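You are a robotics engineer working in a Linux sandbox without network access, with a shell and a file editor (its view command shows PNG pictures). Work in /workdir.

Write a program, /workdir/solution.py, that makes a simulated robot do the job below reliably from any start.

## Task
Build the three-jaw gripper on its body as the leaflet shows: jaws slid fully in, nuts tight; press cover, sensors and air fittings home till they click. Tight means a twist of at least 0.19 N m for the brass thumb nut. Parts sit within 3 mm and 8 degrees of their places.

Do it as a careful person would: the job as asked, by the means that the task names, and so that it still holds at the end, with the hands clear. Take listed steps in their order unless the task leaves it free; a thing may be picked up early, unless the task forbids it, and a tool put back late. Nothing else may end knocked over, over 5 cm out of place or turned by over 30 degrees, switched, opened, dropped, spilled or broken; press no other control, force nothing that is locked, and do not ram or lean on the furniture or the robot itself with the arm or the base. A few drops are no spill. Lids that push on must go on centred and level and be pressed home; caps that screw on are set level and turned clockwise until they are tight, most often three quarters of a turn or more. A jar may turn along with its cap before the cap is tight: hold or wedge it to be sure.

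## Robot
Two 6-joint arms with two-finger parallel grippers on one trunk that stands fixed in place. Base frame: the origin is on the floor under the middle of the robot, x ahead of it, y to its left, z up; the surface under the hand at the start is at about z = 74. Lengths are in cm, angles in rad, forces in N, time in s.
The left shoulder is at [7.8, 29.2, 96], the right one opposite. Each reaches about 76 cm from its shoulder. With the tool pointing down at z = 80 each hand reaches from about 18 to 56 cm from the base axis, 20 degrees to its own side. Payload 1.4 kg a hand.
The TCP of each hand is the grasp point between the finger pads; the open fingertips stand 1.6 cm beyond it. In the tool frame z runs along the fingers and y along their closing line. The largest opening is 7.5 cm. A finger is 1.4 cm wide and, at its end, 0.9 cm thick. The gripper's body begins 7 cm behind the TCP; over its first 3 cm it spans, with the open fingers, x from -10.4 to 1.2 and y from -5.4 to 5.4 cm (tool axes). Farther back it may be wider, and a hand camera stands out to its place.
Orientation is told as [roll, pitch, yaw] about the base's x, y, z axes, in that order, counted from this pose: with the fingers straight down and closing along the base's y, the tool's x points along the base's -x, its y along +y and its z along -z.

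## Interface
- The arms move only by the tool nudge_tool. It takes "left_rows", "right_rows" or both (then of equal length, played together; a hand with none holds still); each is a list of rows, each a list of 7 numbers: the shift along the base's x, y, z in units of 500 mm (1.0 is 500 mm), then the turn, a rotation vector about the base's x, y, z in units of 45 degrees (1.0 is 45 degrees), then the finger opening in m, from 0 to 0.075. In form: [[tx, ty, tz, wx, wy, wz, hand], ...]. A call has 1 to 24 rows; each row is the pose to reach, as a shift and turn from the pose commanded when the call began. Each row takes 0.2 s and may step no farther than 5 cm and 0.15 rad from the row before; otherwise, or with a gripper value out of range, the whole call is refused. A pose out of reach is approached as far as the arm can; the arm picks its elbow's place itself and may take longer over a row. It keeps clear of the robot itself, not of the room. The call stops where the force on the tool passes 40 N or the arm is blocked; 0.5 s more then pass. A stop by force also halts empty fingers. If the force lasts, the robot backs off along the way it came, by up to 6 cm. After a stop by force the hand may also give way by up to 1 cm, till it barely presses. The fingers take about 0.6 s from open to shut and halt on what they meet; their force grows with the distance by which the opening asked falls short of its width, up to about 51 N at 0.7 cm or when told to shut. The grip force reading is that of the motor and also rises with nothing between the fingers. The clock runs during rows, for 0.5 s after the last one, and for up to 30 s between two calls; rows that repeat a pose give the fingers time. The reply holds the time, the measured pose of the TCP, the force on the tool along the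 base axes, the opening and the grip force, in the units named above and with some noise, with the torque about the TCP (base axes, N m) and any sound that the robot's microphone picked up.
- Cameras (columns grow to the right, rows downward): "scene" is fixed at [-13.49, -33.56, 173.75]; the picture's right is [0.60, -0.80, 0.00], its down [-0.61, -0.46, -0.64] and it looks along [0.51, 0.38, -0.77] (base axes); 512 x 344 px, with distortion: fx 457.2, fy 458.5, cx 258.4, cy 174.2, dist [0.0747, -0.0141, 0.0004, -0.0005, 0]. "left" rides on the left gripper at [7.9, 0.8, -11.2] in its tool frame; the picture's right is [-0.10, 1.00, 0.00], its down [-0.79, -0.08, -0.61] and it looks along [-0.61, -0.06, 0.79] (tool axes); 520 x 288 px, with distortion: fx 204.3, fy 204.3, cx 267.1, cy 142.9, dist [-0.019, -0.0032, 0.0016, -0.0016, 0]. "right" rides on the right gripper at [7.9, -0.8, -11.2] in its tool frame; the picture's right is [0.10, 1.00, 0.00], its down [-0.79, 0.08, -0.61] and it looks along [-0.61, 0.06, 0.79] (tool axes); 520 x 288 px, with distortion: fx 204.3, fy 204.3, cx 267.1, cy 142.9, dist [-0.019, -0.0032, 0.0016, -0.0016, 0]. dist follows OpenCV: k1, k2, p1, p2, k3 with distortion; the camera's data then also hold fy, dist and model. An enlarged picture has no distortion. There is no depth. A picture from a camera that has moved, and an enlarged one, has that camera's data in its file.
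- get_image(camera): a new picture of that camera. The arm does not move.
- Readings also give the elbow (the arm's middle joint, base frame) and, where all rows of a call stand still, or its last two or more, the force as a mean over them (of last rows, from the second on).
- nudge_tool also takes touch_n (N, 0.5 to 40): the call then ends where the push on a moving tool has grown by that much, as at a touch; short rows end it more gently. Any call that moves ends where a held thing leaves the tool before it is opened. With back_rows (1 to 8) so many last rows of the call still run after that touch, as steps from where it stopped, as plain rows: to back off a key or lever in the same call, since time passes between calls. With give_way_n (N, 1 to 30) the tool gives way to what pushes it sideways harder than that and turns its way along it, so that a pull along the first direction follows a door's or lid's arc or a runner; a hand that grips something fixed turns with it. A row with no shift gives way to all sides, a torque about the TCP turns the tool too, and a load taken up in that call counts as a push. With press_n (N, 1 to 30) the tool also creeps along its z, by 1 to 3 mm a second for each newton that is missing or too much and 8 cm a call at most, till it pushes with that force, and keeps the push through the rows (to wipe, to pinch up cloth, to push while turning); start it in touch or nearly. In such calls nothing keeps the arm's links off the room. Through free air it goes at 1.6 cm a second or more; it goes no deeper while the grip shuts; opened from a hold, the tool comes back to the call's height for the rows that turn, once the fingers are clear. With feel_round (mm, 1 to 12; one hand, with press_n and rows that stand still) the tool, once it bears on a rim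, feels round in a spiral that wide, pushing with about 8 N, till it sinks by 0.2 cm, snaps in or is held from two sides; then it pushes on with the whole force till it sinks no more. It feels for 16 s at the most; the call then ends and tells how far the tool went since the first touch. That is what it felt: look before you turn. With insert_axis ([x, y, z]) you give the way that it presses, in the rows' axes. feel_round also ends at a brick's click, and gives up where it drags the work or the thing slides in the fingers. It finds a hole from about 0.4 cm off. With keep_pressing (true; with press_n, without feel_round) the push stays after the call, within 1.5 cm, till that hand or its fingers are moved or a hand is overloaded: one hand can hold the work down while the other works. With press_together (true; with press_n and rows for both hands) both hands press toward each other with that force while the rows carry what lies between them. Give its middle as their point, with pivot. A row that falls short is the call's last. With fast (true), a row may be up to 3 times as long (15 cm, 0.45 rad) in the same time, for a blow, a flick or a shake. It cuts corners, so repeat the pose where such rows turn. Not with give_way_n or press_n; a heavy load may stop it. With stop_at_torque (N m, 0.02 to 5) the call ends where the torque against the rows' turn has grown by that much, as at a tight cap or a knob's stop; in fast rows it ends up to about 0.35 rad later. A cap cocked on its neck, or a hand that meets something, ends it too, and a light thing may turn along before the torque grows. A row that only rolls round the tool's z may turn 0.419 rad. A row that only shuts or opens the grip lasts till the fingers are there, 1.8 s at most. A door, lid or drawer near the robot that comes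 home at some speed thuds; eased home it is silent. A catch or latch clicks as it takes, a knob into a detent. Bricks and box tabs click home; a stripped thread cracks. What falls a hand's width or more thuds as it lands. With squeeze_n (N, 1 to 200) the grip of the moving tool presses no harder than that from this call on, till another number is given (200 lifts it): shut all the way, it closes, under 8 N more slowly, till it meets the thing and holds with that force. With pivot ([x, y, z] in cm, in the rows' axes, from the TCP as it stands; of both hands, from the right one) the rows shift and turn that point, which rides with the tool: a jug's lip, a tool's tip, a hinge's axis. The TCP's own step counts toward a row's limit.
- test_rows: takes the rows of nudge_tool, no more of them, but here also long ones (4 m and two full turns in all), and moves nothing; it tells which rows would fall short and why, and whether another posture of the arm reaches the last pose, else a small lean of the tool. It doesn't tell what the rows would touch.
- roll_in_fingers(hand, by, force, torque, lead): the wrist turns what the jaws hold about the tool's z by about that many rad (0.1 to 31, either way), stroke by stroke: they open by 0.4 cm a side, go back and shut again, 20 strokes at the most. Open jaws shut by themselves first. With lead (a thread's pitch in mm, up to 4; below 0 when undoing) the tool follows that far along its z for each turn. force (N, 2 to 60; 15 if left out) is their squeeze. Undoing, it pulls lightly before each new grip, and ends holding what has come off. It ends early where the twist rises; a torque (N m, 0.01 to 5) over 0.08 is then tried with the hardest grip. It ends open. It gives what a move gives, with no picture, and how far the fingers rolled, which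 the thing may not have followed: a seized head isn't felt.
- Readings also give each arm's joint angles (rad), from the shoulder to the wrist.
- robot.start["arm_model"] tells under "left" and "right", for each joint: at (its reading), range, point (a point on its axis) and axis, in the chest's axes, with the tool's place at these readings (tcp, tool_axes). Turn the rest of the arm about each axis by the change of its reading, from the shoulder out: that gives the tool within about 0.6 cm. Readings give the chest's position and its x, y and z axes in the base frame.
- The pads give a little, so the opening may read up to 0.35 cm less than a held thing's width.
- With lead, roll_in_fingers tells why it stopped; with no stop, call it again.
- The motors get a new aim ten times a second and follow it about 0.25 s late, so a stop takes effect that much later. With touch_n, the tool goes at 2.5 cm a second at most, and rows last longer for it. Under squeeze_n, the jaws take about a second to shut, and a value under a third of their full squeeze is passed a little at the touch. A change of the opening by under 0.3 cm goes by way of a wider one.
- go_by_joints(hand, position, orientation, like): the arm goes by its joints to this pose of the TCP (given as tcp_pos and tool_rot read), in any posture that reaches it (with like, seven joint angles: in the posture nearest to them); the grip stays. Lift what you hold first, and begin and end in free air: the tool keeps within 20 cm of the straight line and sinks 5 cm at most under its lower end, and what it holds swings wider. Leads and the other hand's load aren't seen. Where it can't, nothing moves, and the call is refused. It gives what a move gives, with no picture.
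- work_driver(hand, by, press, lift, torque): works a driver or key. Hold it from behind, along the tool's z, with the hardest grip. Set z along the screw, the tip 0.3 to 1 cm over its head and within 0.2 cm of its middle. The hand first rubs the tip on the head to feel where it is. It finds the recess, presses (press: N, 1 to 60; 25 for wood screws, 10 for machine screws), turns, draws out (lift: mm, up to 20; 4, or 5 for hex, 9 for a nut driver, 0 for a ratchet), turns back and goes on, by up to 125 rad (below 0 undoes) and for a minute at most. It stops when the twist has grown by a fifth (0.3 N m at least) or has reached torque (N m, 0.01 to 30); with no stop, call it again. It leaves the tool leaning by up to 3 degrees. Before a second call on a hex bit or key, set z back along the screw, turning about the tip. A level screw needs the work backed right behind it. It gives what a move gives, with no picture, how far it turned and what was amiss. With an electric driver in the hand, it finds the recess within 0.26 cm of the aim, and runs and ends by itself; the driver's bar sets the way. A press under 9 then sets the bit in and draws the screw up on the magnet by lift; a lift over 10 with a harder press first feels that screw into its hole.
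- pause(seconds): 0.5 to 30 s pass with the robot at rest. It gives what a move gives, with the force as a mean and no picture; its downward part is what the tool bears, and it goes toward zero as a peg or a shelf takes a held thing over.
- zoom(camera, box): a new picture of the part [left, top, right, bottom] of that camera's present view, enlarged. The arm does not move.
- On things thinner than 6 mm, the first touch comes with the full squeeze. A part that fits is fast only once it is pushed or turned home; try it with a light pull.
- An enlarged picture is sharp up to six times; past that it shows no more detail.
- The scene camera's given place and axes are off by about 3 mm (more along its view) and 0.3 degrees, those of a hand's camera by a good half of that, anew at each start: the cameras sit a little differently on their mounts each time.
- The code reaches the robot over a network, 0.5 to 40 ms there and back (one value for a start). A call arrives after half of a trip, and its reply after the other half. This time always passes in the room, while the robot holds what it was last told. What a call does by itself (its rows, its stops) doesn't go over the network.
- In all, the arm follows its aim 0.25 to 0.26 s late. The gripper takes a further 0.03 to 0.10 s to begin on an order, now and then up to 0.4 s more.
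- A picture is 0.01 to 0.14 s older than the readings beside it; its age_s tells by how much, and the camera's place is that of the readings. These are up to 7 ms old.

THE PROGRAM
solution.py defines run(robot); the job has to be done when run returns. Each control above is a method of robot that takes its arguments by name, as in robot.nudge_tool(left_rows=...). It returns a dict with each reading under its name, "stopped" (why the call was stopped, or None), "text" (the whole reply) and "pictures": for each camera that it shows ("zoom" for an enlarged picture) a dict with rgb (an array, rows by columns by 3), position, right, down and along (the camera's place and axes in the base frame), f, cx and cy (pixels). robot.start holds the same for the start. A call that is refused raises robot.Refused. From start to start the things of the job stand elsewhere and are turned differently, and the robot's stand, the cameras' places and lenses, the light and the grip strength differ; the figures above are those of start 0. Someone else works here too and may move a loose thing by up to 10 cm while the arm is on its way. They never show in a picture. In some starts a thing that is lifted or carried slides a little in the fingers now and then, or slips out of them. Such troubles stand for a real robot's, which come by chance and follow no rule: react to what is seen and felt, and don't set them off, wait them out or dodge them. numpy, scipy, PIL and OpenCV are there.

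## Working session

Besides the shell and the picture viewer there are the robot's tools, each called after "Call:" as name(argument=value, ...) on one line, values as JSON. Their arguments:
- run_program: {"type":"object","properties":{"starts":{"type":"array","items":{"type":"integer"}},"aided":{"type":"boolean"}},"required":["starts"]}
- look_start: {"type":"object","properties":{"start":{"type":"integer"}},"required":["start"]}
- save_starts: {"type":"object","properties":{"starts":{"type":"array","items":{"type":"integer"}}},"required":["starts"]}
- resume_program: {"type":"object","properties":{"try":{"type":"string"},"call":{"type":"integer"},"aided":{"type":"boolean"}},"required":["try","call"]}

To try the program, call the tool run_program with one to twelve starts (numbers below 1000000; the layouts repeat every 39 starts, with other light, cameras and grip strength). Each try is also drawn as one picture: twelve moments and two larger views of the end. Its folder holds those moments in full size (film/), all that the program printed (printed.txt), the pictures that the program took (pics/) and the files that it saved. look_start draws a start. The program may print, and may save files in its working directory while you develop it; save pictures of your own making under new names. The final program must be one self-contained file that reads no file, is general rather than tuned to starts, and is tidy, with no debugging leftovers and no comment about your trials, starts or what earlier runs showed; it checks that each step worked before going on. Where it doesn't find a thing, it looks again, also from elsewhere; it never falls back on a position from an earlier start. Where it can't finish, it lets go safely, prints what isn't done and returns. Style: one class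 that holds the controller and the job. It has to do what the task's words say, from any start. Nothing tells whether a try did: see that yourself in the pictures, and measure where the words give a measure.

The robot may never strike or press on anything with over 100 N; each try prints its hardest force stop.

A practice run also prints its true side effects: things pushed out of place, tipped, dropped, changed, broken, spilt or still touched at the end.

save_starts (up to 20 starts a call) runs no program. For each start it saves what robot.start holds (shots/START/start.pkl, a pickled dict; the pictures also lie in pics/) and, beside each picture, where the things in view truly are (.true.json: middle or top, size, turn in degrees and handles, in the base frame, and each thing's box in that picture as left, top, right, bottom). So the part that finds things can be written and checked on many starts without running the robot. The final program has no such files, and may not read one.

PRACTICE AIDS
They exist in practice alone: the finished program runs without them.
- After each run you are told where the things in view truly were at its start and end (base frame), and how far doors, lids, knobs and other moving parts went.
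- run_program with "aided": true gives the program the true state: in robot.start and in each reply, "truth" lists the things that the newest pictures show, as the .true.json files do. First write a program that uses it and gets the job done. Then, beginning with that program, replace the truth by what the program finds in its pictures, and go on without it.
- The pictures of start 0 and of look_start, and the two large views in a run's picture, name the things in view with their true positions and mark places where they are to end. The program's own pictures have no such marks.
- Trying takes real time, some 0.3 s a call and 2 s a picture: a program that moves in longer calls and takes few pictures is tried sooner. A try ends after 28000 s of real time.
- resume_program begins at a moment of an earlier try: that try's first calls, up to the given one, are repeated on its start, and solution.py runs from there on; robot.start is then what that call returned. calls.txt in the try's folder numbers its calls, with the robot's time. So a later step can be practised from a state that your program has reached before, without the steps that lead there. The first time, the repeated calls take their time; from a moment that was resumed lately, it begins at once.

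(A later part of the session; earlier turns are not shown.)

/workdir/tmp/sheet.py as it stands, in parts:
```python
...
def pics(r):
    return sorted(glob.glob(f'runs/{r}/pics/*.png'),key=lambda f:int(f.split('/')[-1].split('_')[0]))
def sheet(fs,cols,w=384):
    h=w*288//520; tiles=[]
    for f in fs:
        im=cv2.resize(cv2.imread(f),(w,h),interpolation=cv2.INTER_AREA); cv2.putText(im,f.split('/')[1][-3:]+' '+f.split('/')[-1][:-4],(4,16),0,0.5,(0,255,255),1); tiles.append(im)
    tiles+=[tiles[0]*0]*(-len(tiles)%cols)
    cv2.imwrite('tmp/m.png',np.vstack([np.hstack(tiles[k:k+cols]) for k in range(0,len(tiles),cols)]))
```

Call:
run_program(starts=[235,237,240,243,246,249,252,256,259,262,266,270])

```text
start 235: the program ran to its end; ended at 1680 s after 1256 calls; force stops 0; side effects: none; picture: runs/051_start235/film.png
truly, at the start (base frame, cm): red buffer ring middle [58.3, 19.6, 74.6], turned -140.0 degrees; steel piston middle [50.5, 24.5, 75.7], turned 130.0 degrees; dark steel jaw middle [29.3, 8.3, 76.9], turned 146.0 degrees; blue stepped block middle [24.8, 24.6, 75.1], turned 124.0 degrees; green grip sleeve middle [42.3, -21.4, 75.1], turned 3.0 degrees; dark steel jaw middle [58.0, 43.8, 76.9], turned -170.0 degrees; blue stepped block middle [55.0, 33.0, 75.1], turned -63.0 degrees; green grip sleeve middle [42.3, -3.2, 75.1], turned -73.0 degrees; dark steel jaw middle [25.6, 55.6, 76.9], turned 112.0 degrees; blue stepped block middle [42.6, 29.5, 75.1], turned -13.0 degrees; green grip sleeve middle [42.7, -31.7, 75.1], turned 11.0 degrees; black round cover middle [27.0, 17.6, 74.7], turned -27.0 degrees; brass thumb nut middle [44.6, -11.4, 74.7], turned -13.0 degrees; brass thumb nut middle [66.9, -14.1, 74.7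], turned 59.0 degrees; brass thumb nut middle [27.7, -27.8, 74.7], turned 167.0 degrees; orange sensor middle [30.4, -12.1, 76.7], turned 120.0 degrees
truly, at the end (base frame, cm): dark steel jaw middle [42.4, 12.8, 81.1], turned 119.0 degrees; blue stepped block middle [41.8, 13.8, 80.8], turned 120.0 degrees; green grip sleeve middle [41.9, 6.5, 82.2], turned -32.0 degrees; dark steel jaw middle [47.2, 10.0, 81.1], turned 0.0 degrees; blue stepped block middle [41.7, 6.1, 80.8], turned -121.0 degrees; green grip sleeve middle [42.0, 13.4, 82.2], turned -90.0 degrees; dark steel jaw middle [42.3, 7.1, 81.1], turned -121.0 degrees; blue stepped block middle [48.4, 10.0, 80.8], turned 1.0 degrees; green grip sleeve middle [48.0, 10.0, 82.2], turned 127.0 degrees; black round cover middle [43.9, 10.0, 80.4], turned 93.0 degrees; brass thumb nut middle [42.0, 6.5, 84.0], turned 31.0 degrees; brass thumb nut middle [42.0, 13.4, 84.0], turned 72.0 degrees; brass thumb nut middle [47.9, 10.0, 84.0], turned -155.0 degrees; orange sensor middle [35.9, 6.1, 78.6], turned 85.0 degrees; orange sensor middle [35.9, 13.9, 78.6], turned 59.0 degrees; blue air fitting middle [36.0, 11.3, 77.9], turned -5.0 degrees
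The gripper is built.

start 237: the program ran to its end; ended at 1775 s after 1267 calls; force stops 0; side effects: none; picture: runs/051_start237/film.png
truly, at the start (base frame, cm): red buffer ring middle [50.4, 4.3, 74.6], turned 51.0 degrees; steel piston middle [38.5, 29.7, 75.7], turned -126.0 degrees; dark steel jaw middle [44.1, 49.8, 76.9], turned -88.0 degrees; blue stepped block middle [41.0, 41.8, 75.1], turned -159.0 degrees; green grip sleeve middle [64.6, -12.5, 75.1], turned 82.0 degrees; dark steel jaw middle [31.8, 4.2, 76.9], turned 23.0 degrees; blue stepped block middle [38.2, 49.3, 75.1], turned 20.0 degrees; green grip sleeve middle [40.8, -10.6, 75.1], turned 36.0 degrees; dark steel jaw middle [47.8, 35.8, 76.9], turned -153.0 degrees; blue stepped block middle [30.6, 52.8, 75.1], turned -69.0 degrees; green grip sleeve middle [59.9, 2.0, 75.1], turned 121.0 degrees; black round cover middle [57.4, 23.8, 74.7], turned -172.0 degrees; brass thumb nut middle [39.3, -21.5, 74.7], turned 27.0 degrees; brass thumb nut middle [45.7, -10.6, 74.7], turned 15.0 degrees; brass thumb nut middle [30.4, 19.1, 74.7], turned -79.0 degrees; orange sensor middle [59.8, 11.6, 76.7], turned -98.0 degrees
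truly, at the end (base frame, cm): dark steel jaw middle [47.4, 12.1, 81.1], turned -121.0 degrees; blue stepped block middle [46.8, 18.9, 80.8], turned 120.0 degrees; green grip sleeve middle [47.0, 11.6, 82.2], turned 120.0 degrees; dark steel jaw middle [52.2, 15.0, 81.1], turned -1.0 degrees; blue stepped block middle [46.7, 11.1, 80.8], turned -121.0 degrees; green grip sleeve middle [47.0, 18.4, 82.2], turned 13.0 degrees; blue stepped block middle [53.4, 15.0, 80.8], turned 0.0 degrees; green grip sleeve middle [52.9, 15.0, 82.2], turned 116.0 degrees; black round cover middle [49.0, 15.0, 80.4], turned -173.0 degrees; brass thumb nut middle [52.9, 15.0, 84.0], turned 39.0 degrees; brass thumb nut middle [47.0, 11.6, 84.0], turned 30.0 degrees; brass thumb nut middle [47.0, 18.4, 84.0], turned -20.0 degrees; orange sensor middle [41.0, 18.9, 78.6], turned -133.0 degrees; orange sensor middle [41.0, 11.1, 78.7], turned 81.0 degrees; blue air fitting middle [41.0, 16.3, 77.9], turned 67.0 degrees; blue air fitting middle [41.0, 13.7, 77.9], turned -44.0 degrees
Trouble: the jaw has slid in the fingers.
Trouble: the right arm was stopped: stopped in row 2 (right hand): the arm was blocked (hand on something outside); the commanded pose is now the measured one.
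The gripper is built.

start 240: the program ran to its end; ended at 1803 s after 1333 calls; force stops 0; side effects: none; picture: runs/051_start240/film.png
truly, at the start (base frame, cm): red buffer ring middle [46.7, -4.2, 74.6], turned -137.0 degrees; steel piston middle [41.0, 31.2, 75.7], turned 65.0 degrees; dark steel jaw middle [32.2, 43.7, 76.9], turned -150.0 degrees; blue stepped block middle [48.5, 18.9, 75.1], turned -21.0 degrees; green grip sleeve middle [33.5, 12.5, 75.1], turned 117.0 degrees; dark steel jaw middle [60.4, 22.5, 76.9], turned -4.0 degrees; blue stepped block middle [42.6, 38.1, 75.1], turned 62.0 degrees; green grip sleeve middle [64.6, -19.3, 75.1], turned 76.0 degrees; dark steel jaw middle [60.3, 7.3, 76.9], turned 77.0 degrees; blue stepped block middle [30.9, 28.2, 75.1], turned -20.0 degrees; green grip sleeve middle [44.2, -21.9, 75.1], turned -161.0 degrees; black round cover middle [55.9, 38.1, 74.7], turned -75.0 degrees; brass thumb nut middle [66.2, -10.1, 74.7], turned -81.0 degrees; brass thumb nut middle [30.1, 6.9, 74.7], turned -32.0 degrees; brass thumb nut middle [35.3, -5.9, 74.7], turned 179.0 degrees; orange sensor middle [47.9, -16.4, 76.7], turned 20.0 degrees
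truly, at the end (base frame, cm): dark steel jaw middle [47.4, 7.8, 81.1], turned 119.0 degrees; blue stepped block middle [53.4, 4.9, 80.8], turned -2.0 degrees; green grip sleeve middle [47.0, 8.4, 82.2], turned 4.0 degrees; dark steel jaw middle [47.3, 2.1, 81.1], turned -121.0 degrees; blue stepped block middle [46.8, 8.8, 80.8], turned 119.0 degrees; green grip sleeve middle [53.0, 4.9, 82.2], turned 91.0 degrees; dark steel jaw middle [52.3, 5.0, 81.1], turned -1.0 degrees; blue stepped block middle [46.7, 1.1, 80.8], turned -120.0 degrees; green grip sleeve middle [47.0, 1.6, 82.2], turned -175.0 degrees; black round cover middle [49.0, 5.0, 80.4], turned -86.0 degrees; brass thumb nut middle [52.9, 5.0, 84.0], turned -50.0 degrees; brass thumb nut middle [47.0, 8.4, 84.0], turned 32.0 degrees; brass thumb nut middle [47.0, 1.6, 84.0], turned 174.0 degrees; orange sensor middle [41.0, 8.9, 78.6], turned 53.0 degrees; orange sensor middle [41.0, 1.1, 78.6], turned 178.0 degrees; blue air fitting middle [41.0, 3.7, 77.9], turned -56.0 degrees
The gripper is built.

start 243: the program ran to its end; ended at 1698 s after 1210 calls; force stops 0; side effects: none; picture: runs/051_start243/film.png
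truly, at the start (base frame, cm): red buffer ring middle [43.1, 31.2, 74.6], turned 87.0 degrees; steel piston middle [52.2, 33.1, 75.7], turned -154.0 degrees; dark steel jaw middle [51.2, 44.7, 76.9], turned 145.0 degrees; blue stepped block middle [24.4, 51.7, 75.1], turned -7.0 degrees; green grip sleeve middle [57.5, -0.5, 75.1], turned 120.0 degrees; dark steel jaw middle [27.3, 18.8, 76.9], turned -34.0 degrees; blue stepped block middle [31.7, 25.4, 75.1], turned -81.0 degrees; green grip sleeve middle [31.9, -6.8, 75.1], turned 75.0 degrees; dark steel jaw middle [43.5, 48.1, 76.9], turned 30.0 degrees; blue stepped block middle [59.6, 53.6, 75.1], turned 178.0 degrees; green grip sleeve middle [25.7, 7.8, 75.1], turned 111.0 degrees; black round cover middle [35.6, 39.7, 74.7], turned 129.0 degrees; brass thumb nut middle [40.1, -22.5, 74.7], turned -129.0 degrees; brass thumb nut middle [42.7, -15.4, 74.7], turned 53.0 degrees; brass thumb nut middle [36.9, -12.0, 74.7], turned -42.0 degrees; orange sensor middle [43.3, 25.5, 76.7], turned 77.0 degrees
truly, at the end (base frame, cm): dark steel jaw middle [42.4, 12.8, 81.1], turned 119.0 degrees; blue stepped block middle [41.7, 6.1, 80.8], turned -121.0 degrees; green grip sleeve middle [48.0, 10.0, 82.2], turned 134.0 degrees; dark steel jaw middle [47.2, 10.0, 81.1], turned -1.0 degrees; blue stepped block middle [48.4, 10.0, 80.8], turned 0.0 degrees; green grip sleeve middle [42.0, 13.4, 82.2], turned 118.0 degrees; dark steel jaw middle [42.3, 7.1, 81.1], turned -121.0 degrees; blue stepped block middle [41.8, 13.8, 80.8], turned 119.0 degrees; green grip sleeve middle [42.0, 6.6, 82.2], turned 30.0 degrees; black round cover middle [43.9, 10.0, 80.4], turned -159.0 degrees; brass thumb nut middle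 [42.0, 6.5, 84.0], turned -34.0 degrees; brass thumb nut middle [47.9, 10.0, 84.0], turned 20.0 degrees; brass thumb nut middle [42.0, 13.4, 84.0], turned -45.0 degrees; orange sensor middle [36.0, 6.1, 78.6], turned 68.0 degrees; orange sensor middle [36.0, 13.9, 78.6], turned -11.0 degrees; blue air fitting middle [36.0, 11.3, 77.9], turned 19.0 degrees
The gripper is built.

start 246: the program ran to its end; ended at 1808 s after 1304 calls; force stops 0; side effects: none; picture: runs/051_start246/film.png
truly, at the start (base frame, cm): red buffer ring middle [35.5, 21.6, 74.6], turned 115.0 degrees; steel piston middle [38.9, 12.9, 75.7], turned 12.0 degrees; dark steel jaw middle [26.2, 7.2, 76.9], turned -152.0 degrees; blue stepped block middle [48.8, 32.1, 75.1], turned 33.0 degrees; green grip sleeve middle [42.3, -34.7, 75.1], turned 52.0 degrees; dark steel jaw middle [35.0, 47.5, 76.9], turned -175.0 degrees; blue stepped block middle [53.6, 12.6, 75.1], turned -51.0 degrees; green grip sleeve middle [63.9, -35.9, 75.1], turned 7.0 degrees; dark steel jaw middle [55.4, -0.7, 76.9], turned 147.0 degrees; blue stepped block middle [33.1, 34.1, 75.1], turned -12.0 degrees; green grip sleeve middle [54.5, -11.6, 75.1], turned -166.0 degrees; black round cover middle [23.5, -5.1, 74.7], turned 3.0 degrees; brass thumb nut middle [29.7, -36.6, 74.7], turned 12.0 degrees; brass thumb nut middle [38.0, -14.5, 74.7], turned 146.0 degrees; brass thumb nut middle [23.5, -24.8, 74.7], turned -152.0 degrees; orange sensor middle [42.4, -15.0, 76.7], turned -63.0 degrees
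truly, at the end (base frame, cm): dark steel jaw middle [42.3, -2.9, 81.1], turned -121.0 degrees; blue stepped block middle [48.4, 0.0, 80.8], turned -2.0 degrees; green grip sleeve middle [42.0, -3.4, 82.2], turned 41.0 degrees; dark steel jaw middle [42.4, 2.8, 81.1], turned 119.0 degrees; blue stepped block middle [41.8, 3.8, 80.8], turned 120.0 degrees; green grip sleeve middle [42.0, 3.4, 82.2], turned 91.0 degrees; dark steel jaw middle [47.2, 0.0, 81.1], turned -1.0 degrees; blue stepped block middle [41.7, -3.8, 80.8], turned -121.0 degrees; green grip sleeve middle [47.9, 0.0, 82.2], turned 168.0 degrees; black round cover middle [44.0, 0.0, 80.4], turned 96.0 degrees; brass thumb nut middle [42.0, 3.4, 84.0], turned -58.0 degrees; brass thumb nut middle [47.9, 0.0, 84.0], turned 161.0 degrees; brass thumb nut middle [42.0, -3.4, 84.0], turned -120.0 degrees; orange sensor middle [36.0, -3.9, 78.6], turned 81.0 degrees; orange sensor middle [36.0, 3.9, 78.6], turned -129.0 degrees; blue air fitting middle [36.0, 1.3, 78.0], turned 52.0 degrees
The gripper is built.

start 249: the program ran to its end; ended at 1628 s after 1178 calls; force stops 0; side effects: none; picture: runs/051_start249/film.png
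truly, at the start (base frame, cm): red buffer ring middle [57.8, 44.5, 74.6], turned -161.0 degrees; steel piston middle [52.5, 53.6, 75.7], turned -178.0 degrees; dark steel jaw middle [32.6, 21.2, 76.9], turned -107.0 degrees; blue stepped block middle [37.9, 22.8, 75.1], turned 100.0 degrees; green grip sleeve middle [46.8, 21.2, 75.1], turned 5.0 degrees; dark steel jaw middle [43.0, 41.4, 76.9], turned 71.0 degrees; blue stepped block middle [31.1, 50.7, 75.1], turned 133.0 degrees; green grip sleeve middle [44.9, -26.0, 75.1], turned 105.0 degrees; dark steel jaw middle [52.7, 31.7, 76.9], turned 164.0 degrees; blue stepped block middle [49.7, 47.2, 75.1], turned -119.0 degrees; green grip sleeve middle [31.7, -33.1, 75.1], turned 97.0 degrees; black round cover middle [26.1, 16.1, 74.7], turned -158.0 degrees; brass thumb nut middle [26.1, 4.8, 74.7], turned 131.0 degrees; brass thumb nut middle [44.0, -4.9, 74.7], turned 105.0 degrees; brass thumb nut middle [27.6, -14.9, 74.7], turned -49.0 degrees; orange sensor middle [55.9, 1.1, 76.7], turned 91.0 degrees
truly, at the end (base frame, cm): dark steel jaw middle [47.2, 10.0, 81.1], turned -1.0 degrees; blue stepped block middle [48.4, 10.0, 80.8], turned -2.0 degrees; green grip sleeve middle [42.0, 13.5, 82.2], turned -32.0 degrees; blue stepped block middle [41.8, 13.9, 80.8], turned 120.0 degrees; green grip sleeve middle [42.0, 6.6, 82.2], turned 85.0 degrees; dark steel jaw middle [42.3, 7.2, 81.1], turned -120.0 degrees; blue stepped block middle [41.8, 6.2, 80.8], turned -120.0 degrees; green grip sleeve middle [47.9, 10.0, 82.2], turned 55.0 degrees; black round cover middle [44.0, 10.0, 80.4], turned -47.0 degrees; brass thumb nut middle [42.0, 13.5, 84.0], turned 169.0 degrees; brass thumb nut middle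 [42.0, 6.6, 84.0], turned 89.0 degrees; brass thumb nut middle [47.9, 10.0, 84.0], turned -29.0 degrees; orange sensor middle [36.0, 13.9, 78.6], turned 151.0 degrees; orange sensor middle [36.0, 6.1, 78.6], turned -28.0 degrees; blue air fitting middle [36.0, 8.7, 77.9], turned -58.0 degrees; blue air fitting middle [36.0, 11.3, 77.9], turned 6.0 degrees
The gripper is built.

start 252: the program ran to its end; ended at 1935 s after 1377 calls; force stops 0; side effects: none; picture: runs/051_start252/film.png
truly, at the start (base frame, cm): red buffer ring middle [34.1, -0.9, 74.6], turned 173.0 degrees; steel piston middle [40.5, 28.5, 75.7], turned 22.0 degrees; dark steel jaw middle [55.9, 11.9, 76.9], turned -157.0 degrees; blue stepped block middle [49.4, 13.1, 75.1], turned 51.0 degrees; green grip sleeve middle [49.8, -37.3, 75.1], turned 94.0 degrees; dark steel jaw middle [41.9, 22.6, 76.9], turned 173.0 degrees; blue stepped block middle [59.1, 32.3, 75.1], turned -90.0 degrees; green grip sleeve middle [43.0, -39.7, 75.1], turned 43.0 degrees; dark steel jaw middle [58.1, 21.5, 76.9], turned 34.0 degrees; blue stepped block middle [38.5, 36.2, 75.1], turned -110.0 degrees; green grip sleeve middle [32.8, -21.9, 75.1], turned 151.0 degrees; black round cover middle [47.0, -21.9, 74.7], turned 108.0 degrees; brass thumb nut middle [65.3, -1.8, 74.7], turned -125.0 degrees; brass thumb nut middle [62.6, -28.0, 74.7], turned -133.0 degrees; brass thumb nut middle [66.1, -19.6, 74.7], turned -120.0 degrees; orange sensor middle [66.5, -9.3, 76.7], turned -4.0 degrees
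truly, at the end (base frame, cm): blue stepped block middle [53.4, -5.1, 80.8], turned -1.0 degrees; dark steel jaw middle [47.4, -2.2, 81.1], turned 119.0 degrees; green grip sleeve middle [47.1, -1.6, 82.2], turned 64.0 degrees; dark steel jaw middle [52.2, -5.0, 81.1], turned -1.0 degrees; blue stepped block middle [46.8, -1.1, 80.8], turned 119.0 degrees; green grip sleeve middle [53.0, -5.1, 82.2], turned 63.0 degrees; black round cover middle [49.0, -5.0, 80.4], turned 58.0 degrees; brass thumb nut middle [52.9, -5.0, 84.0], turned -142.0 degrees; brass thumb nut middle [47.0, -8.5, 84.0], turned -127.0 degrees; brass thumb nut middle [47.0, -1.6, 84.0], turned -114.0 degrees; orange sensor middle [40.9, -1.1, 78.6], turned 67.0 degrees
The gripper is built.

start 256: the program ran to its end; ended at 1773 s after 1265 calls; force stops 0; side effects: none; picture: runs/051_start256/film.png
truly, at the start (base frame, cm): red buffer ring middle [33.1, 46.2, 74.6], turned -172.0 degrees; steel piston middle [24.9, 5.1, 75.7], turned 105.0 degrees; dark steel jaw middle [51.3, 36.3, 76.9], turned -55.0 degrees; blue stepped block middle [51.9, 9.0, 75.1], turned 136.0 degrees; green grip sleeve middle [27.4, -28.8, 75.1], turned 108.0 degrees; dark steel jaw middle [25.7, 14.6, 76.9], turned 138.0 degrees; blue stepped block middle [23.0, 26.1, 75.1], turned 76.0 degrees; green grip sleeve middle [35.4, -32.9, 75.1], turned -173.0 degrees; dark steel jaw middle [46.6, 28.9, 76.9], turned -148.0 degrees; blue stepped block middle [40.0, 36.9, 75.1], turned -93.0 degrees; green grip sleeve middle [21.5, -25.8, 75.1], turned 65.0 degrees; black round cover middle [33.7, 20.1, 74.7], turned -79.0 degrees; brass thumb nut middle [24.5, -2.3, 74.7], turned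 -75.0 degrees; brass thumb nut middle [35.6, -18.9, 74.7], turned -154.0 degrees; brass thumb nut middle [27.8, -19.3, 74.7], turned 133.0 degrees; orange sensor middle [49.5, 1.7, 76.7], turned 74.0 degrees
truly, at the end (base frame, cm): blue stepped block middle [36.7, 1.1, 80.8], turned -123.0 degrees; green grip sleeve middle [37.0, 8.4, 82.2], turned -64.0 degrees; dark steel jaw middle [42.3, 5.0, 81.1], turned -1.0 degrees; blue stepped block middle [43.4, 5.0, 80.8], turned 1.0 degrees; green grip sleeve middle [37.0, 1.5, 82.2], turned -18.0 degrees; dark steel jaw middle [37.3, 2.1, 81.1], turned -121.0 degrees; blue stepped block middle [36.8, 8.8, 80.8], turned 121.0 degrees; green grip sleeve middle [42.9, 5.0, 82.2], turned -134.0 degrees; black round cover middle [39.0, 4.9, 80.4], turned -160.0 degrees; brass thumb nut middle [37.1, 8.4, 84.0], turned -72.0 degrees; brass thumb nut middle [37.0, 1.5, 84.0], turned -68.0 degrees; brass thumb nut middle [43.0, 5.0, 84.0], turned 140.0 degrees; orange sensor middle [31.0, 8.9, 78.6], turned 99.0 degrees; orange sensor middle [31.0, 1.1, 78.6], turned -50.0 degrees; blue air fitting middle [31.0, 6.3, 77.9], turned 32.0 degrees; blue air fitting middle [31.0, 3.7, 77.9], turned -80.0 degrees
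Trouble: the cover is no longer where it was.
The gripper is built.

start 259: the program ran to its end; ended at 2161 s after 1524 calls; force stops 0; side effects: none; picture: runs/051_start259/film.png
truly, at the start (base frame, cm): red buffer ring middle [41.1, 32.9, 74.6], turned -95.0 degrees; steel piston middle [49.3, -19.3, 75.7], turned 146.0 degrees; dark steel jaw middle [43.9, 40.2, 76.9], turned 92.0 degrees; blue stepped block middle [63.0, 34.4, 75.1], turned -75.0 degrees; green grip sleeve middle [33.0, -35.0, 75.1], turned 163.0 degrees; dark steel jaw middle [48.8, 10.4, 76.9], turned -6.0 degrees; blue stepped block middle [32.2, 25.3, 75.1], turned 95.0 degrees; green grip sleeve middle [62.1, -21.0, 75.1], turned 62.0 degrees; dark steel jaw middle [59.1, 16.3, 76.9], turned -129.0 degrees; blue stepped block middle [38.2, 11.9, 75.1], turned 8.0 degrees; green grip sleeve middle [59.3, -14.7, 75.1], turned -37.0 degrees; black round cover middle [60.1, 7.8, 74.7], turned 57.0 degrees; brass thumb nut middle [33.9, 5.0, 74.7], turned -157.0 degrees; brass thumb nut middle [42.7, -25.2, 74.7], turned 176.0 degrees; brass thumb nut middle [42.1, -34.3, 74.7], turned -78.0 degrees; orange sensor middle [40.7, -17.9, 76.7], turned 27.0 degrees
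truly, at the end (base frame, cm): dark steel jaw middle [47.3, -2.1, 81.1], turned 119.0 degrees; blue stepped block middle [53.4, -5.0, 80.8], turned -1.0 degrees; green grip sleeve middle [47.1, -8.4, 82.2], turned 152.0 degrees; dark steel jaw middle [52.2, -5.0, 81.1], turned 0.0 degrees; blue stepped block middle [46.8, -1.1, 80.8], turned 119.0 degrees; green grip sleeve middle [47.1, -1.5, 82.2], turned 117.0 degrees; blue stepped block middle [46.8, -8.8, 80.8], turned -121.0 degrees; green grip sleeve middle [52.9, -5.0, 82.2], turned -46.0 degrees; black round cover middle [48.9, -5.0, 80.4], turned -6.0 degrees; brass thumb nut middle [47.0, -8.4, 84.0], turned 147.0 degrees; brass thumb nut middle [47.0, -1.5, 84.0], turned -109.0 degrees; brass thumb nut middle [52.9, -5.0, 84.0], turned -141.0 degrees; orange sensor middle [41.0, -1.1, 78.6], turned 20.0 degrees; orange sensor middle [41.0, -8.9, 78.6], turned 50.0 degrees; blue air fitting middle [41.0, -6.3, 77.9], turned 109.0 degrees; blue air fitting middle [41.0, -3.7, 77.9], turned -124.0 degrees
Trouble: the fingers did not close on the jaw.
Trouble: the block does not go in.
Trouble: the block does not go in.
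The gripper is built.

start 262: the program ran to its end; ended at 1661 s after 1204 calls; force stops 0; side effects: none; picture: runs/051_start262/film.png
truly, at the start (base frame, cm): red buffer ring middle [39.9, 31.9, 74.6], turned 165.0 degrees; steel piston middle [39.6, -4.8, 75.7], turned -136.0 degrees; dark steel jaw middle [34.7, 44.7, 76.9], turned -138.0 degrees; blue stepped block middle [33.4, 36.8, 75.1], turned -173.0 degrees; green grip sleeve middle [27.3, -16.7, 75.1], turned 57.0 degrees; dark steel jaw middle [35.7, 54.8, 76.9], turned -8.0 degrees; blue stepped block middle [46.4, 27.2, 75.1], turned 37.0 degrees; green grip sleeve middle [59.3, -16.0, 75.1], turned -142.0 degrees; dark steel jaw middle [55.0, 5.4, 76.9], turned 144.0 degrees; blue stepped block middle [60.5, 42.6, 75.1], turned 152.0 degrees; green grip sleeve middle [39.5, -10.8, 75.1], turned 83.0 degrees; black round cover middle [31.7, 21.4, 74.7], turned 148.0 degrees; brass thumb nut middle [32.0, -20.3, 74.7], turned 66.0 degrees; brass thumb nut middle [48.5, -0.2, 74.7], turned 74.0 degrees; brass thumb nut middle [54.9, -5.5, 74.7], turned 100.0 degrees; orange sensor middle [57.5, -24.3, 76.7], turned 106.0 degrees
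truly, at the end (base frame, cm): dark steel jaw middle [42.4, 12.8, 81.1], turned 119.0 degrees; blue stepped block middle [41.8, 13.9, 80.8], turned 120.0 degrees; green grip sleeve middle [42.0, 13.4, 82.2], turned 62.0 degrees; dark steel jaw middle [42.4, 7.1, 81.1], turned -121.0 degrees; blue stepped block middle [48.4, 10.0, 80.8], turned 1.0 degrees; green grip sleeve middle [47.9, 10.0, 82.2], turned -119.0 degrees; blue stepped block middle [41.8, 6.2, 80.8], turned -121.0 degrees; green grip sleeve middle [42.0, 6.6, 82.2], turned 179.0 degrees; black round cover middle [44.0, 10.0, 80.4], turned 69.0 degrees; brass thumb nut middle [42.0, 6.5, 84.0], turned 20.0 degrees; brass thumb nut middle [42.1, 13.4, 84.0], turned 110.0 degrees; orange sensor middle [36.0, 13.9, 78.6], turned -178.0 degrees; orange sensor middle [36.0, 6.1, 78.6], turned 21.0 degrees; blue air fitting middle [36.0, 8.7, 77.9], turned 75.0 degrees; blue air fitting middle [36.0, 11.3, 77.9], turned -140.0 degrees
The gripper is built.

start 266: the program ran to its end; ended at 1907 s after 1346 calls; force stops 0; side effects: none; picture: runs/051_start266/film.png
truly, at the start (base frame, cm): red buffer ring middle [25.4, 25.1, 74.6], turned -82.0 degrees; steel piston middle [33.5, -15.8, 75.7], turned 113.0 degrees; dark steel jaw middle [33.3, 17.8, 76.9], turned 98.0 degrees; blue stepped block middle [41.4, 22.8, 75.1], turned -133.0 degrees; green grip sleeve middle [44.9, -36.9, 75.1], turned 117.0 degrees; dark steel jaw middle [43.8, 27.7, 76.9], turned 1.0 degrees; blue stepped block middle [55.0, 42.5, 75.1], turned 84.0 degrees; green grip sleeve middle [23.9, -3.1, 75.1], turned 91.0 degrees; dark steel jaw middle [31.6, 7.9, 76.9], turned -27.0 degrees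; blue stepped block middle [35.2, 34.4, 75.1], turned -35.0 degrees; green grip sleeve middle [60.1, -15.8, 75.1], turned -113.0 degrees; black round cover middle [53.6, 30.4, 74.7], turned -117.0 degrees; brass thumb nut middle [28.8, -34.8, 74.7], turned 27.0 degrees; brass thumb nut middle [57.8, -20.1, 74.7], turned 5.0 degrees; brass thumb nut middle [37.5, -33.3, 74.7], turned 71.0 degrees; orange sensor middle [41.6, -6.1, 77.5], turned 5.0 degrees
truly, at the end (base frame, cm): dark steel jaw middle [47.3, 0.0, 81.1], turned -1.0 degrees; blue stepped block middle [41.8, 3.8, 80.8], turned 119.0 degrees; green grip sleeve middle [42.0, -3.5, 82.2], turned 113.0 degrees; blue stepped block middle [48.5, 0.0, 80.8], turned 0.0 degrees; dark steel jaw middle [42.4, -2.8, 81.1], turned -120.0 degrees; blue stepped block middle [41.8, -3.8, 80.8], turned -121.0 degrees; green grip sleeve middle [48.0, 0.0, 82.2], turned -153.0 degrees; black round cover middle [44.0, 0.0, 80.4], turned -108.0 degrees; brass thumb nut middle [48.0, 0.0, 84.0], turned -36.0 degrees; brass thumb nut middle [42.0, 3.4, 84.0], turned 17.0 degrees; brass thumb nut middle [42.1, -3.4, 84.0], turned 4.0 degrees; orange sensor middle [36.0, -3.9, 78.6], turned 24.0 degrees; orange sensor middle [36.0, 3.9, 78.6], turned -11.0 degrees; blue air fitting middle [36.0, -1.3, 77.9], turned -36.0 degrees; blue air fitting middle [36.0, 1.3, 77.9], turned 131.0 degrees
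The gripper is built.

start 270: the program ran to its end; ended at 1894 s after 1347 calls; force stops 0; side effects: none; picture: runs/051_start270/film.png
truly, at the start (base frame, cm): red buffer ring middle [37.8, -2.8, 74.6], turned -177.0 degrees; steel piston middle [44.6, 14.1, 75.7], turned -98.0 degrees; dark steel jaw middle [55.6, 34.4, 76.9], turned 96.0 degrees; blue stepped block middle [48.6, 6.6, 75.1], turned -166.0 degrees; green grip sleeve middle [39.1, -10.2, 75.1], turned -152.0 degrees; dark steel jaw middle [52.9, 18.5, 76.9], turned 71.0 degrees; blue stepped block middle [39.4, 23.3, 75.1], turned 123.0 degrees; green grip sleeve middle [52.5, -23.2, 75.1], turned -22.0 degrees; dark steel jaw middle [58.3, -0.9, 76.9], turned 161.0 degrees; blue stepped block middle [32.7, 13.8, 75.1], turned 40.0 degrees; green grip sleeve middle [42.6, -37.6, 75.1], turned 47.0 degrees; black round cover middle [38.7, 5.3, 74.7], turned 7.0 degrees; brass thumb nut middle [65.7, -27.5, 74.7], turned 136.0 degrees; brass thumb nut middle [45.7, -29.7, 74.7], turned 129.0 degrees; brass thumb nut middle [46.5, -22.7, 74.7], turned -71.0 degrees; orange sensor middle [69.4, -37.2, 76.7], turned 113.0 degrees
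truly, at the end (base frame, cm): dark steel jaw middle [52.4, -7.2, 81.1], turned 119.0 degrees; blue stepped block middle [51.7, -13.9, 80.8], turned -120.0 degrees; green grip sleeve middle [52.1, -6.6, 82.2], turned -49.0 degrees; dark steel jaw middle [57.3, -10.0, 81.1], turned -1.0 degrees; blue stepped block middle [51.8, -6.2, 80.8], turned 120.0 degrees; green grip sleeve middle [52.0, -13.4, 82.2], turned 30.0 degrees; blue stepped block middle [58.4, -10.1, 80.8], turned -3.0 degrees; green grip sleeve middle [57.9, -10.0, 82.2], turned 139.0 degrees; black round cover middle [54.0, -10.0, 80.4], turned -21.0 degrees; brass thumb nut middle [57.9, -10.0, 84.0], turned 129.0 degrees; brass thumb nut middle [52.0, -13.5, 84.0], turned -171.0 degrees; brass thumb nut middle [52.0, -6.6, 84.0], turned -6.0 degrees; orange sensor middle [46.0, -6.1, 78.6], turned -179.0 degrees; orange sensor middle [46.0, -13.9, 78.6], turned -114.0 degrees; blue air fitting middle [46.0, -11.3, 77.9], turned -109.0 degrees; blue air fitting middle [46.0, -8.7, 77.9], turned -168.0 degrees
The gripper is built.
```

```bash
cd /workdir; cat tmp/sheet.py; ls runs/051_start252 runs/051_start252/film; ls runs/051_start252/pics | tail -5; cat runs/051_start237/printed.txt; grep -n -i -B3 -A3 "blocked" runs/051_start237/calls.txt | cut -c1-260 | head -30
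```

```text
import cv2,glob,numpy as np,re,sys
def pics(r):
    return sorted(glob.glob(f'runs/{r}/pics/*.png'),key=lambda f:int(f.split('/')[-1].split('_')[0]))
def sheet(fs,cols,w=384):
    h=w*288//520; tiles=[]
    for f in fs:
        im=cv2.resize(cv2.imread(f),(w,h),interpolation=cv2.INTER_AREA); cv2.putText(im,f.split('/')[1][-3:]+' '+f.split('/')[-1][:-4],(4,16),0,0.5,(0,255,255),1); tiles.append(im)
    tiles+=[tiles[0]*0]*(-len(tiles)%cols)
    cv2.imwrite('tmp/m.png',np.vstack([np.hstack(tiles[k:k+cols]) for k in range(0,len(tiles),cols)]))
runs/051_start252:
calls.txt
film
film.png
pics
printed.txt
solution.py

runs/051_start252/film:
00_0s.png
01_47s.png
02_104s.png
03_171s.png
04_270s.png
05_416s.png
06_638s.png
07_789s.png
08_978s.png
09_1215s.png
10_1579s.png
11_1935s.png
962_zoom.png
979_zoom.json
979_zoom.png
996_zoom.json
996_zoom.png
Trouble: the jaw has slid in the fingers.
Trouble: the right arm was stopped: stopped in row 2 (right hand): the arm was blocked (hand on something outside); the commanded pose is now the measured one.
The gripper is built.
```

View /workdir/runs/051_start252/film.png

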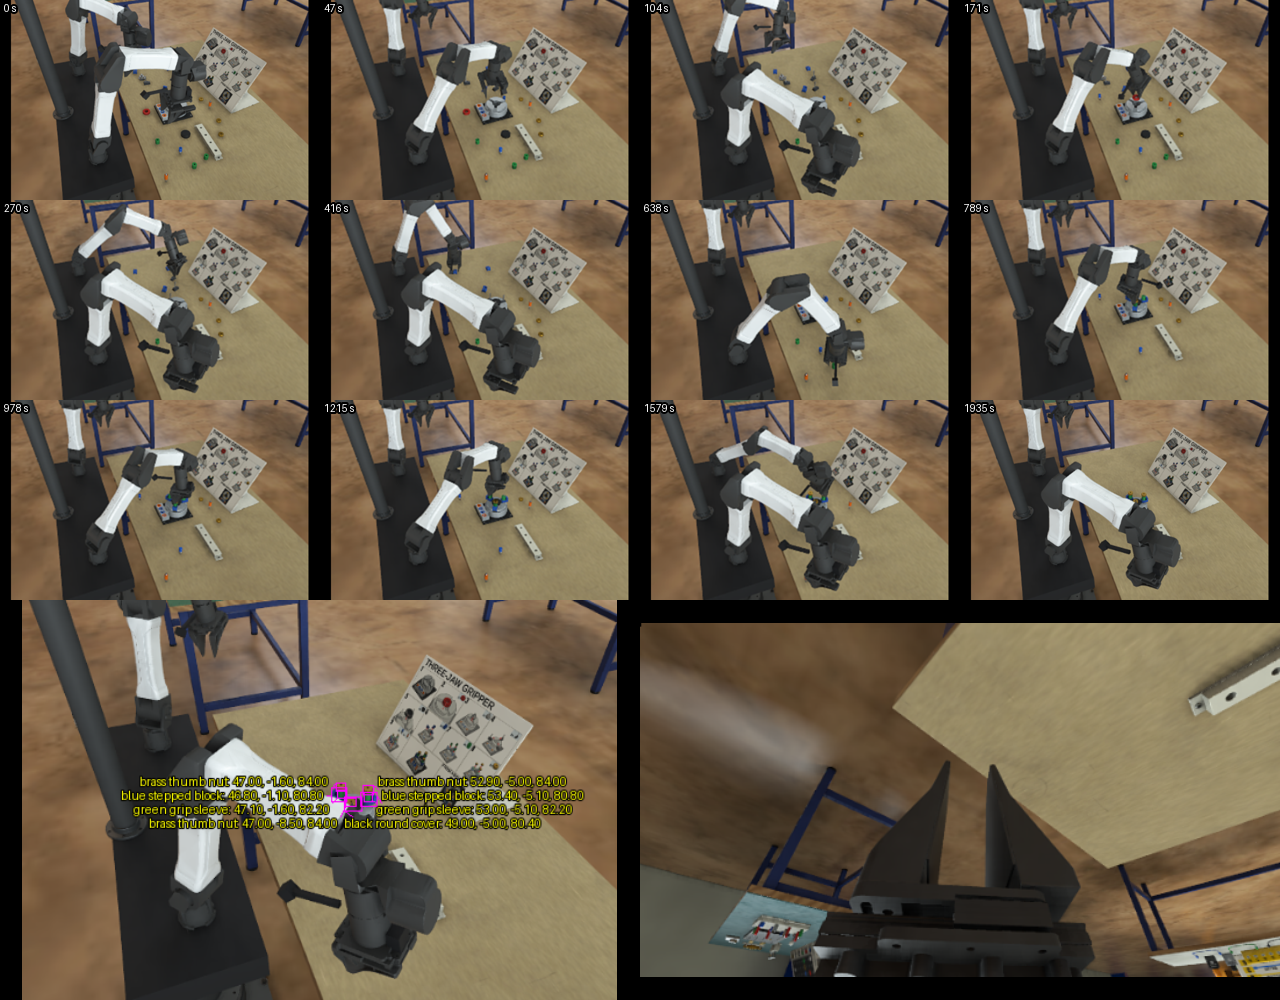

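```bash
cd /workdir; cat > tmp/endsheet.py <<'EOF'
import sys; sys.path.insert(0,'tmp')
from sheet import *
fs=[]
for s in sys.argv[2:]:
    p=pics(f'{sys.argv[1]}_start{s}'); fs+=[p[-7],p[-5],p[-3],p[-1]]
sheet(fs,4,470)
EOF
python3 tmp/endsheet.py 051 235 237 240 243 246 249; cp tmp/m.png tmp/m1.png; python3 tmp/endsheet.py 051 252 256 259 262 266 270
```

```text
(no output)
```

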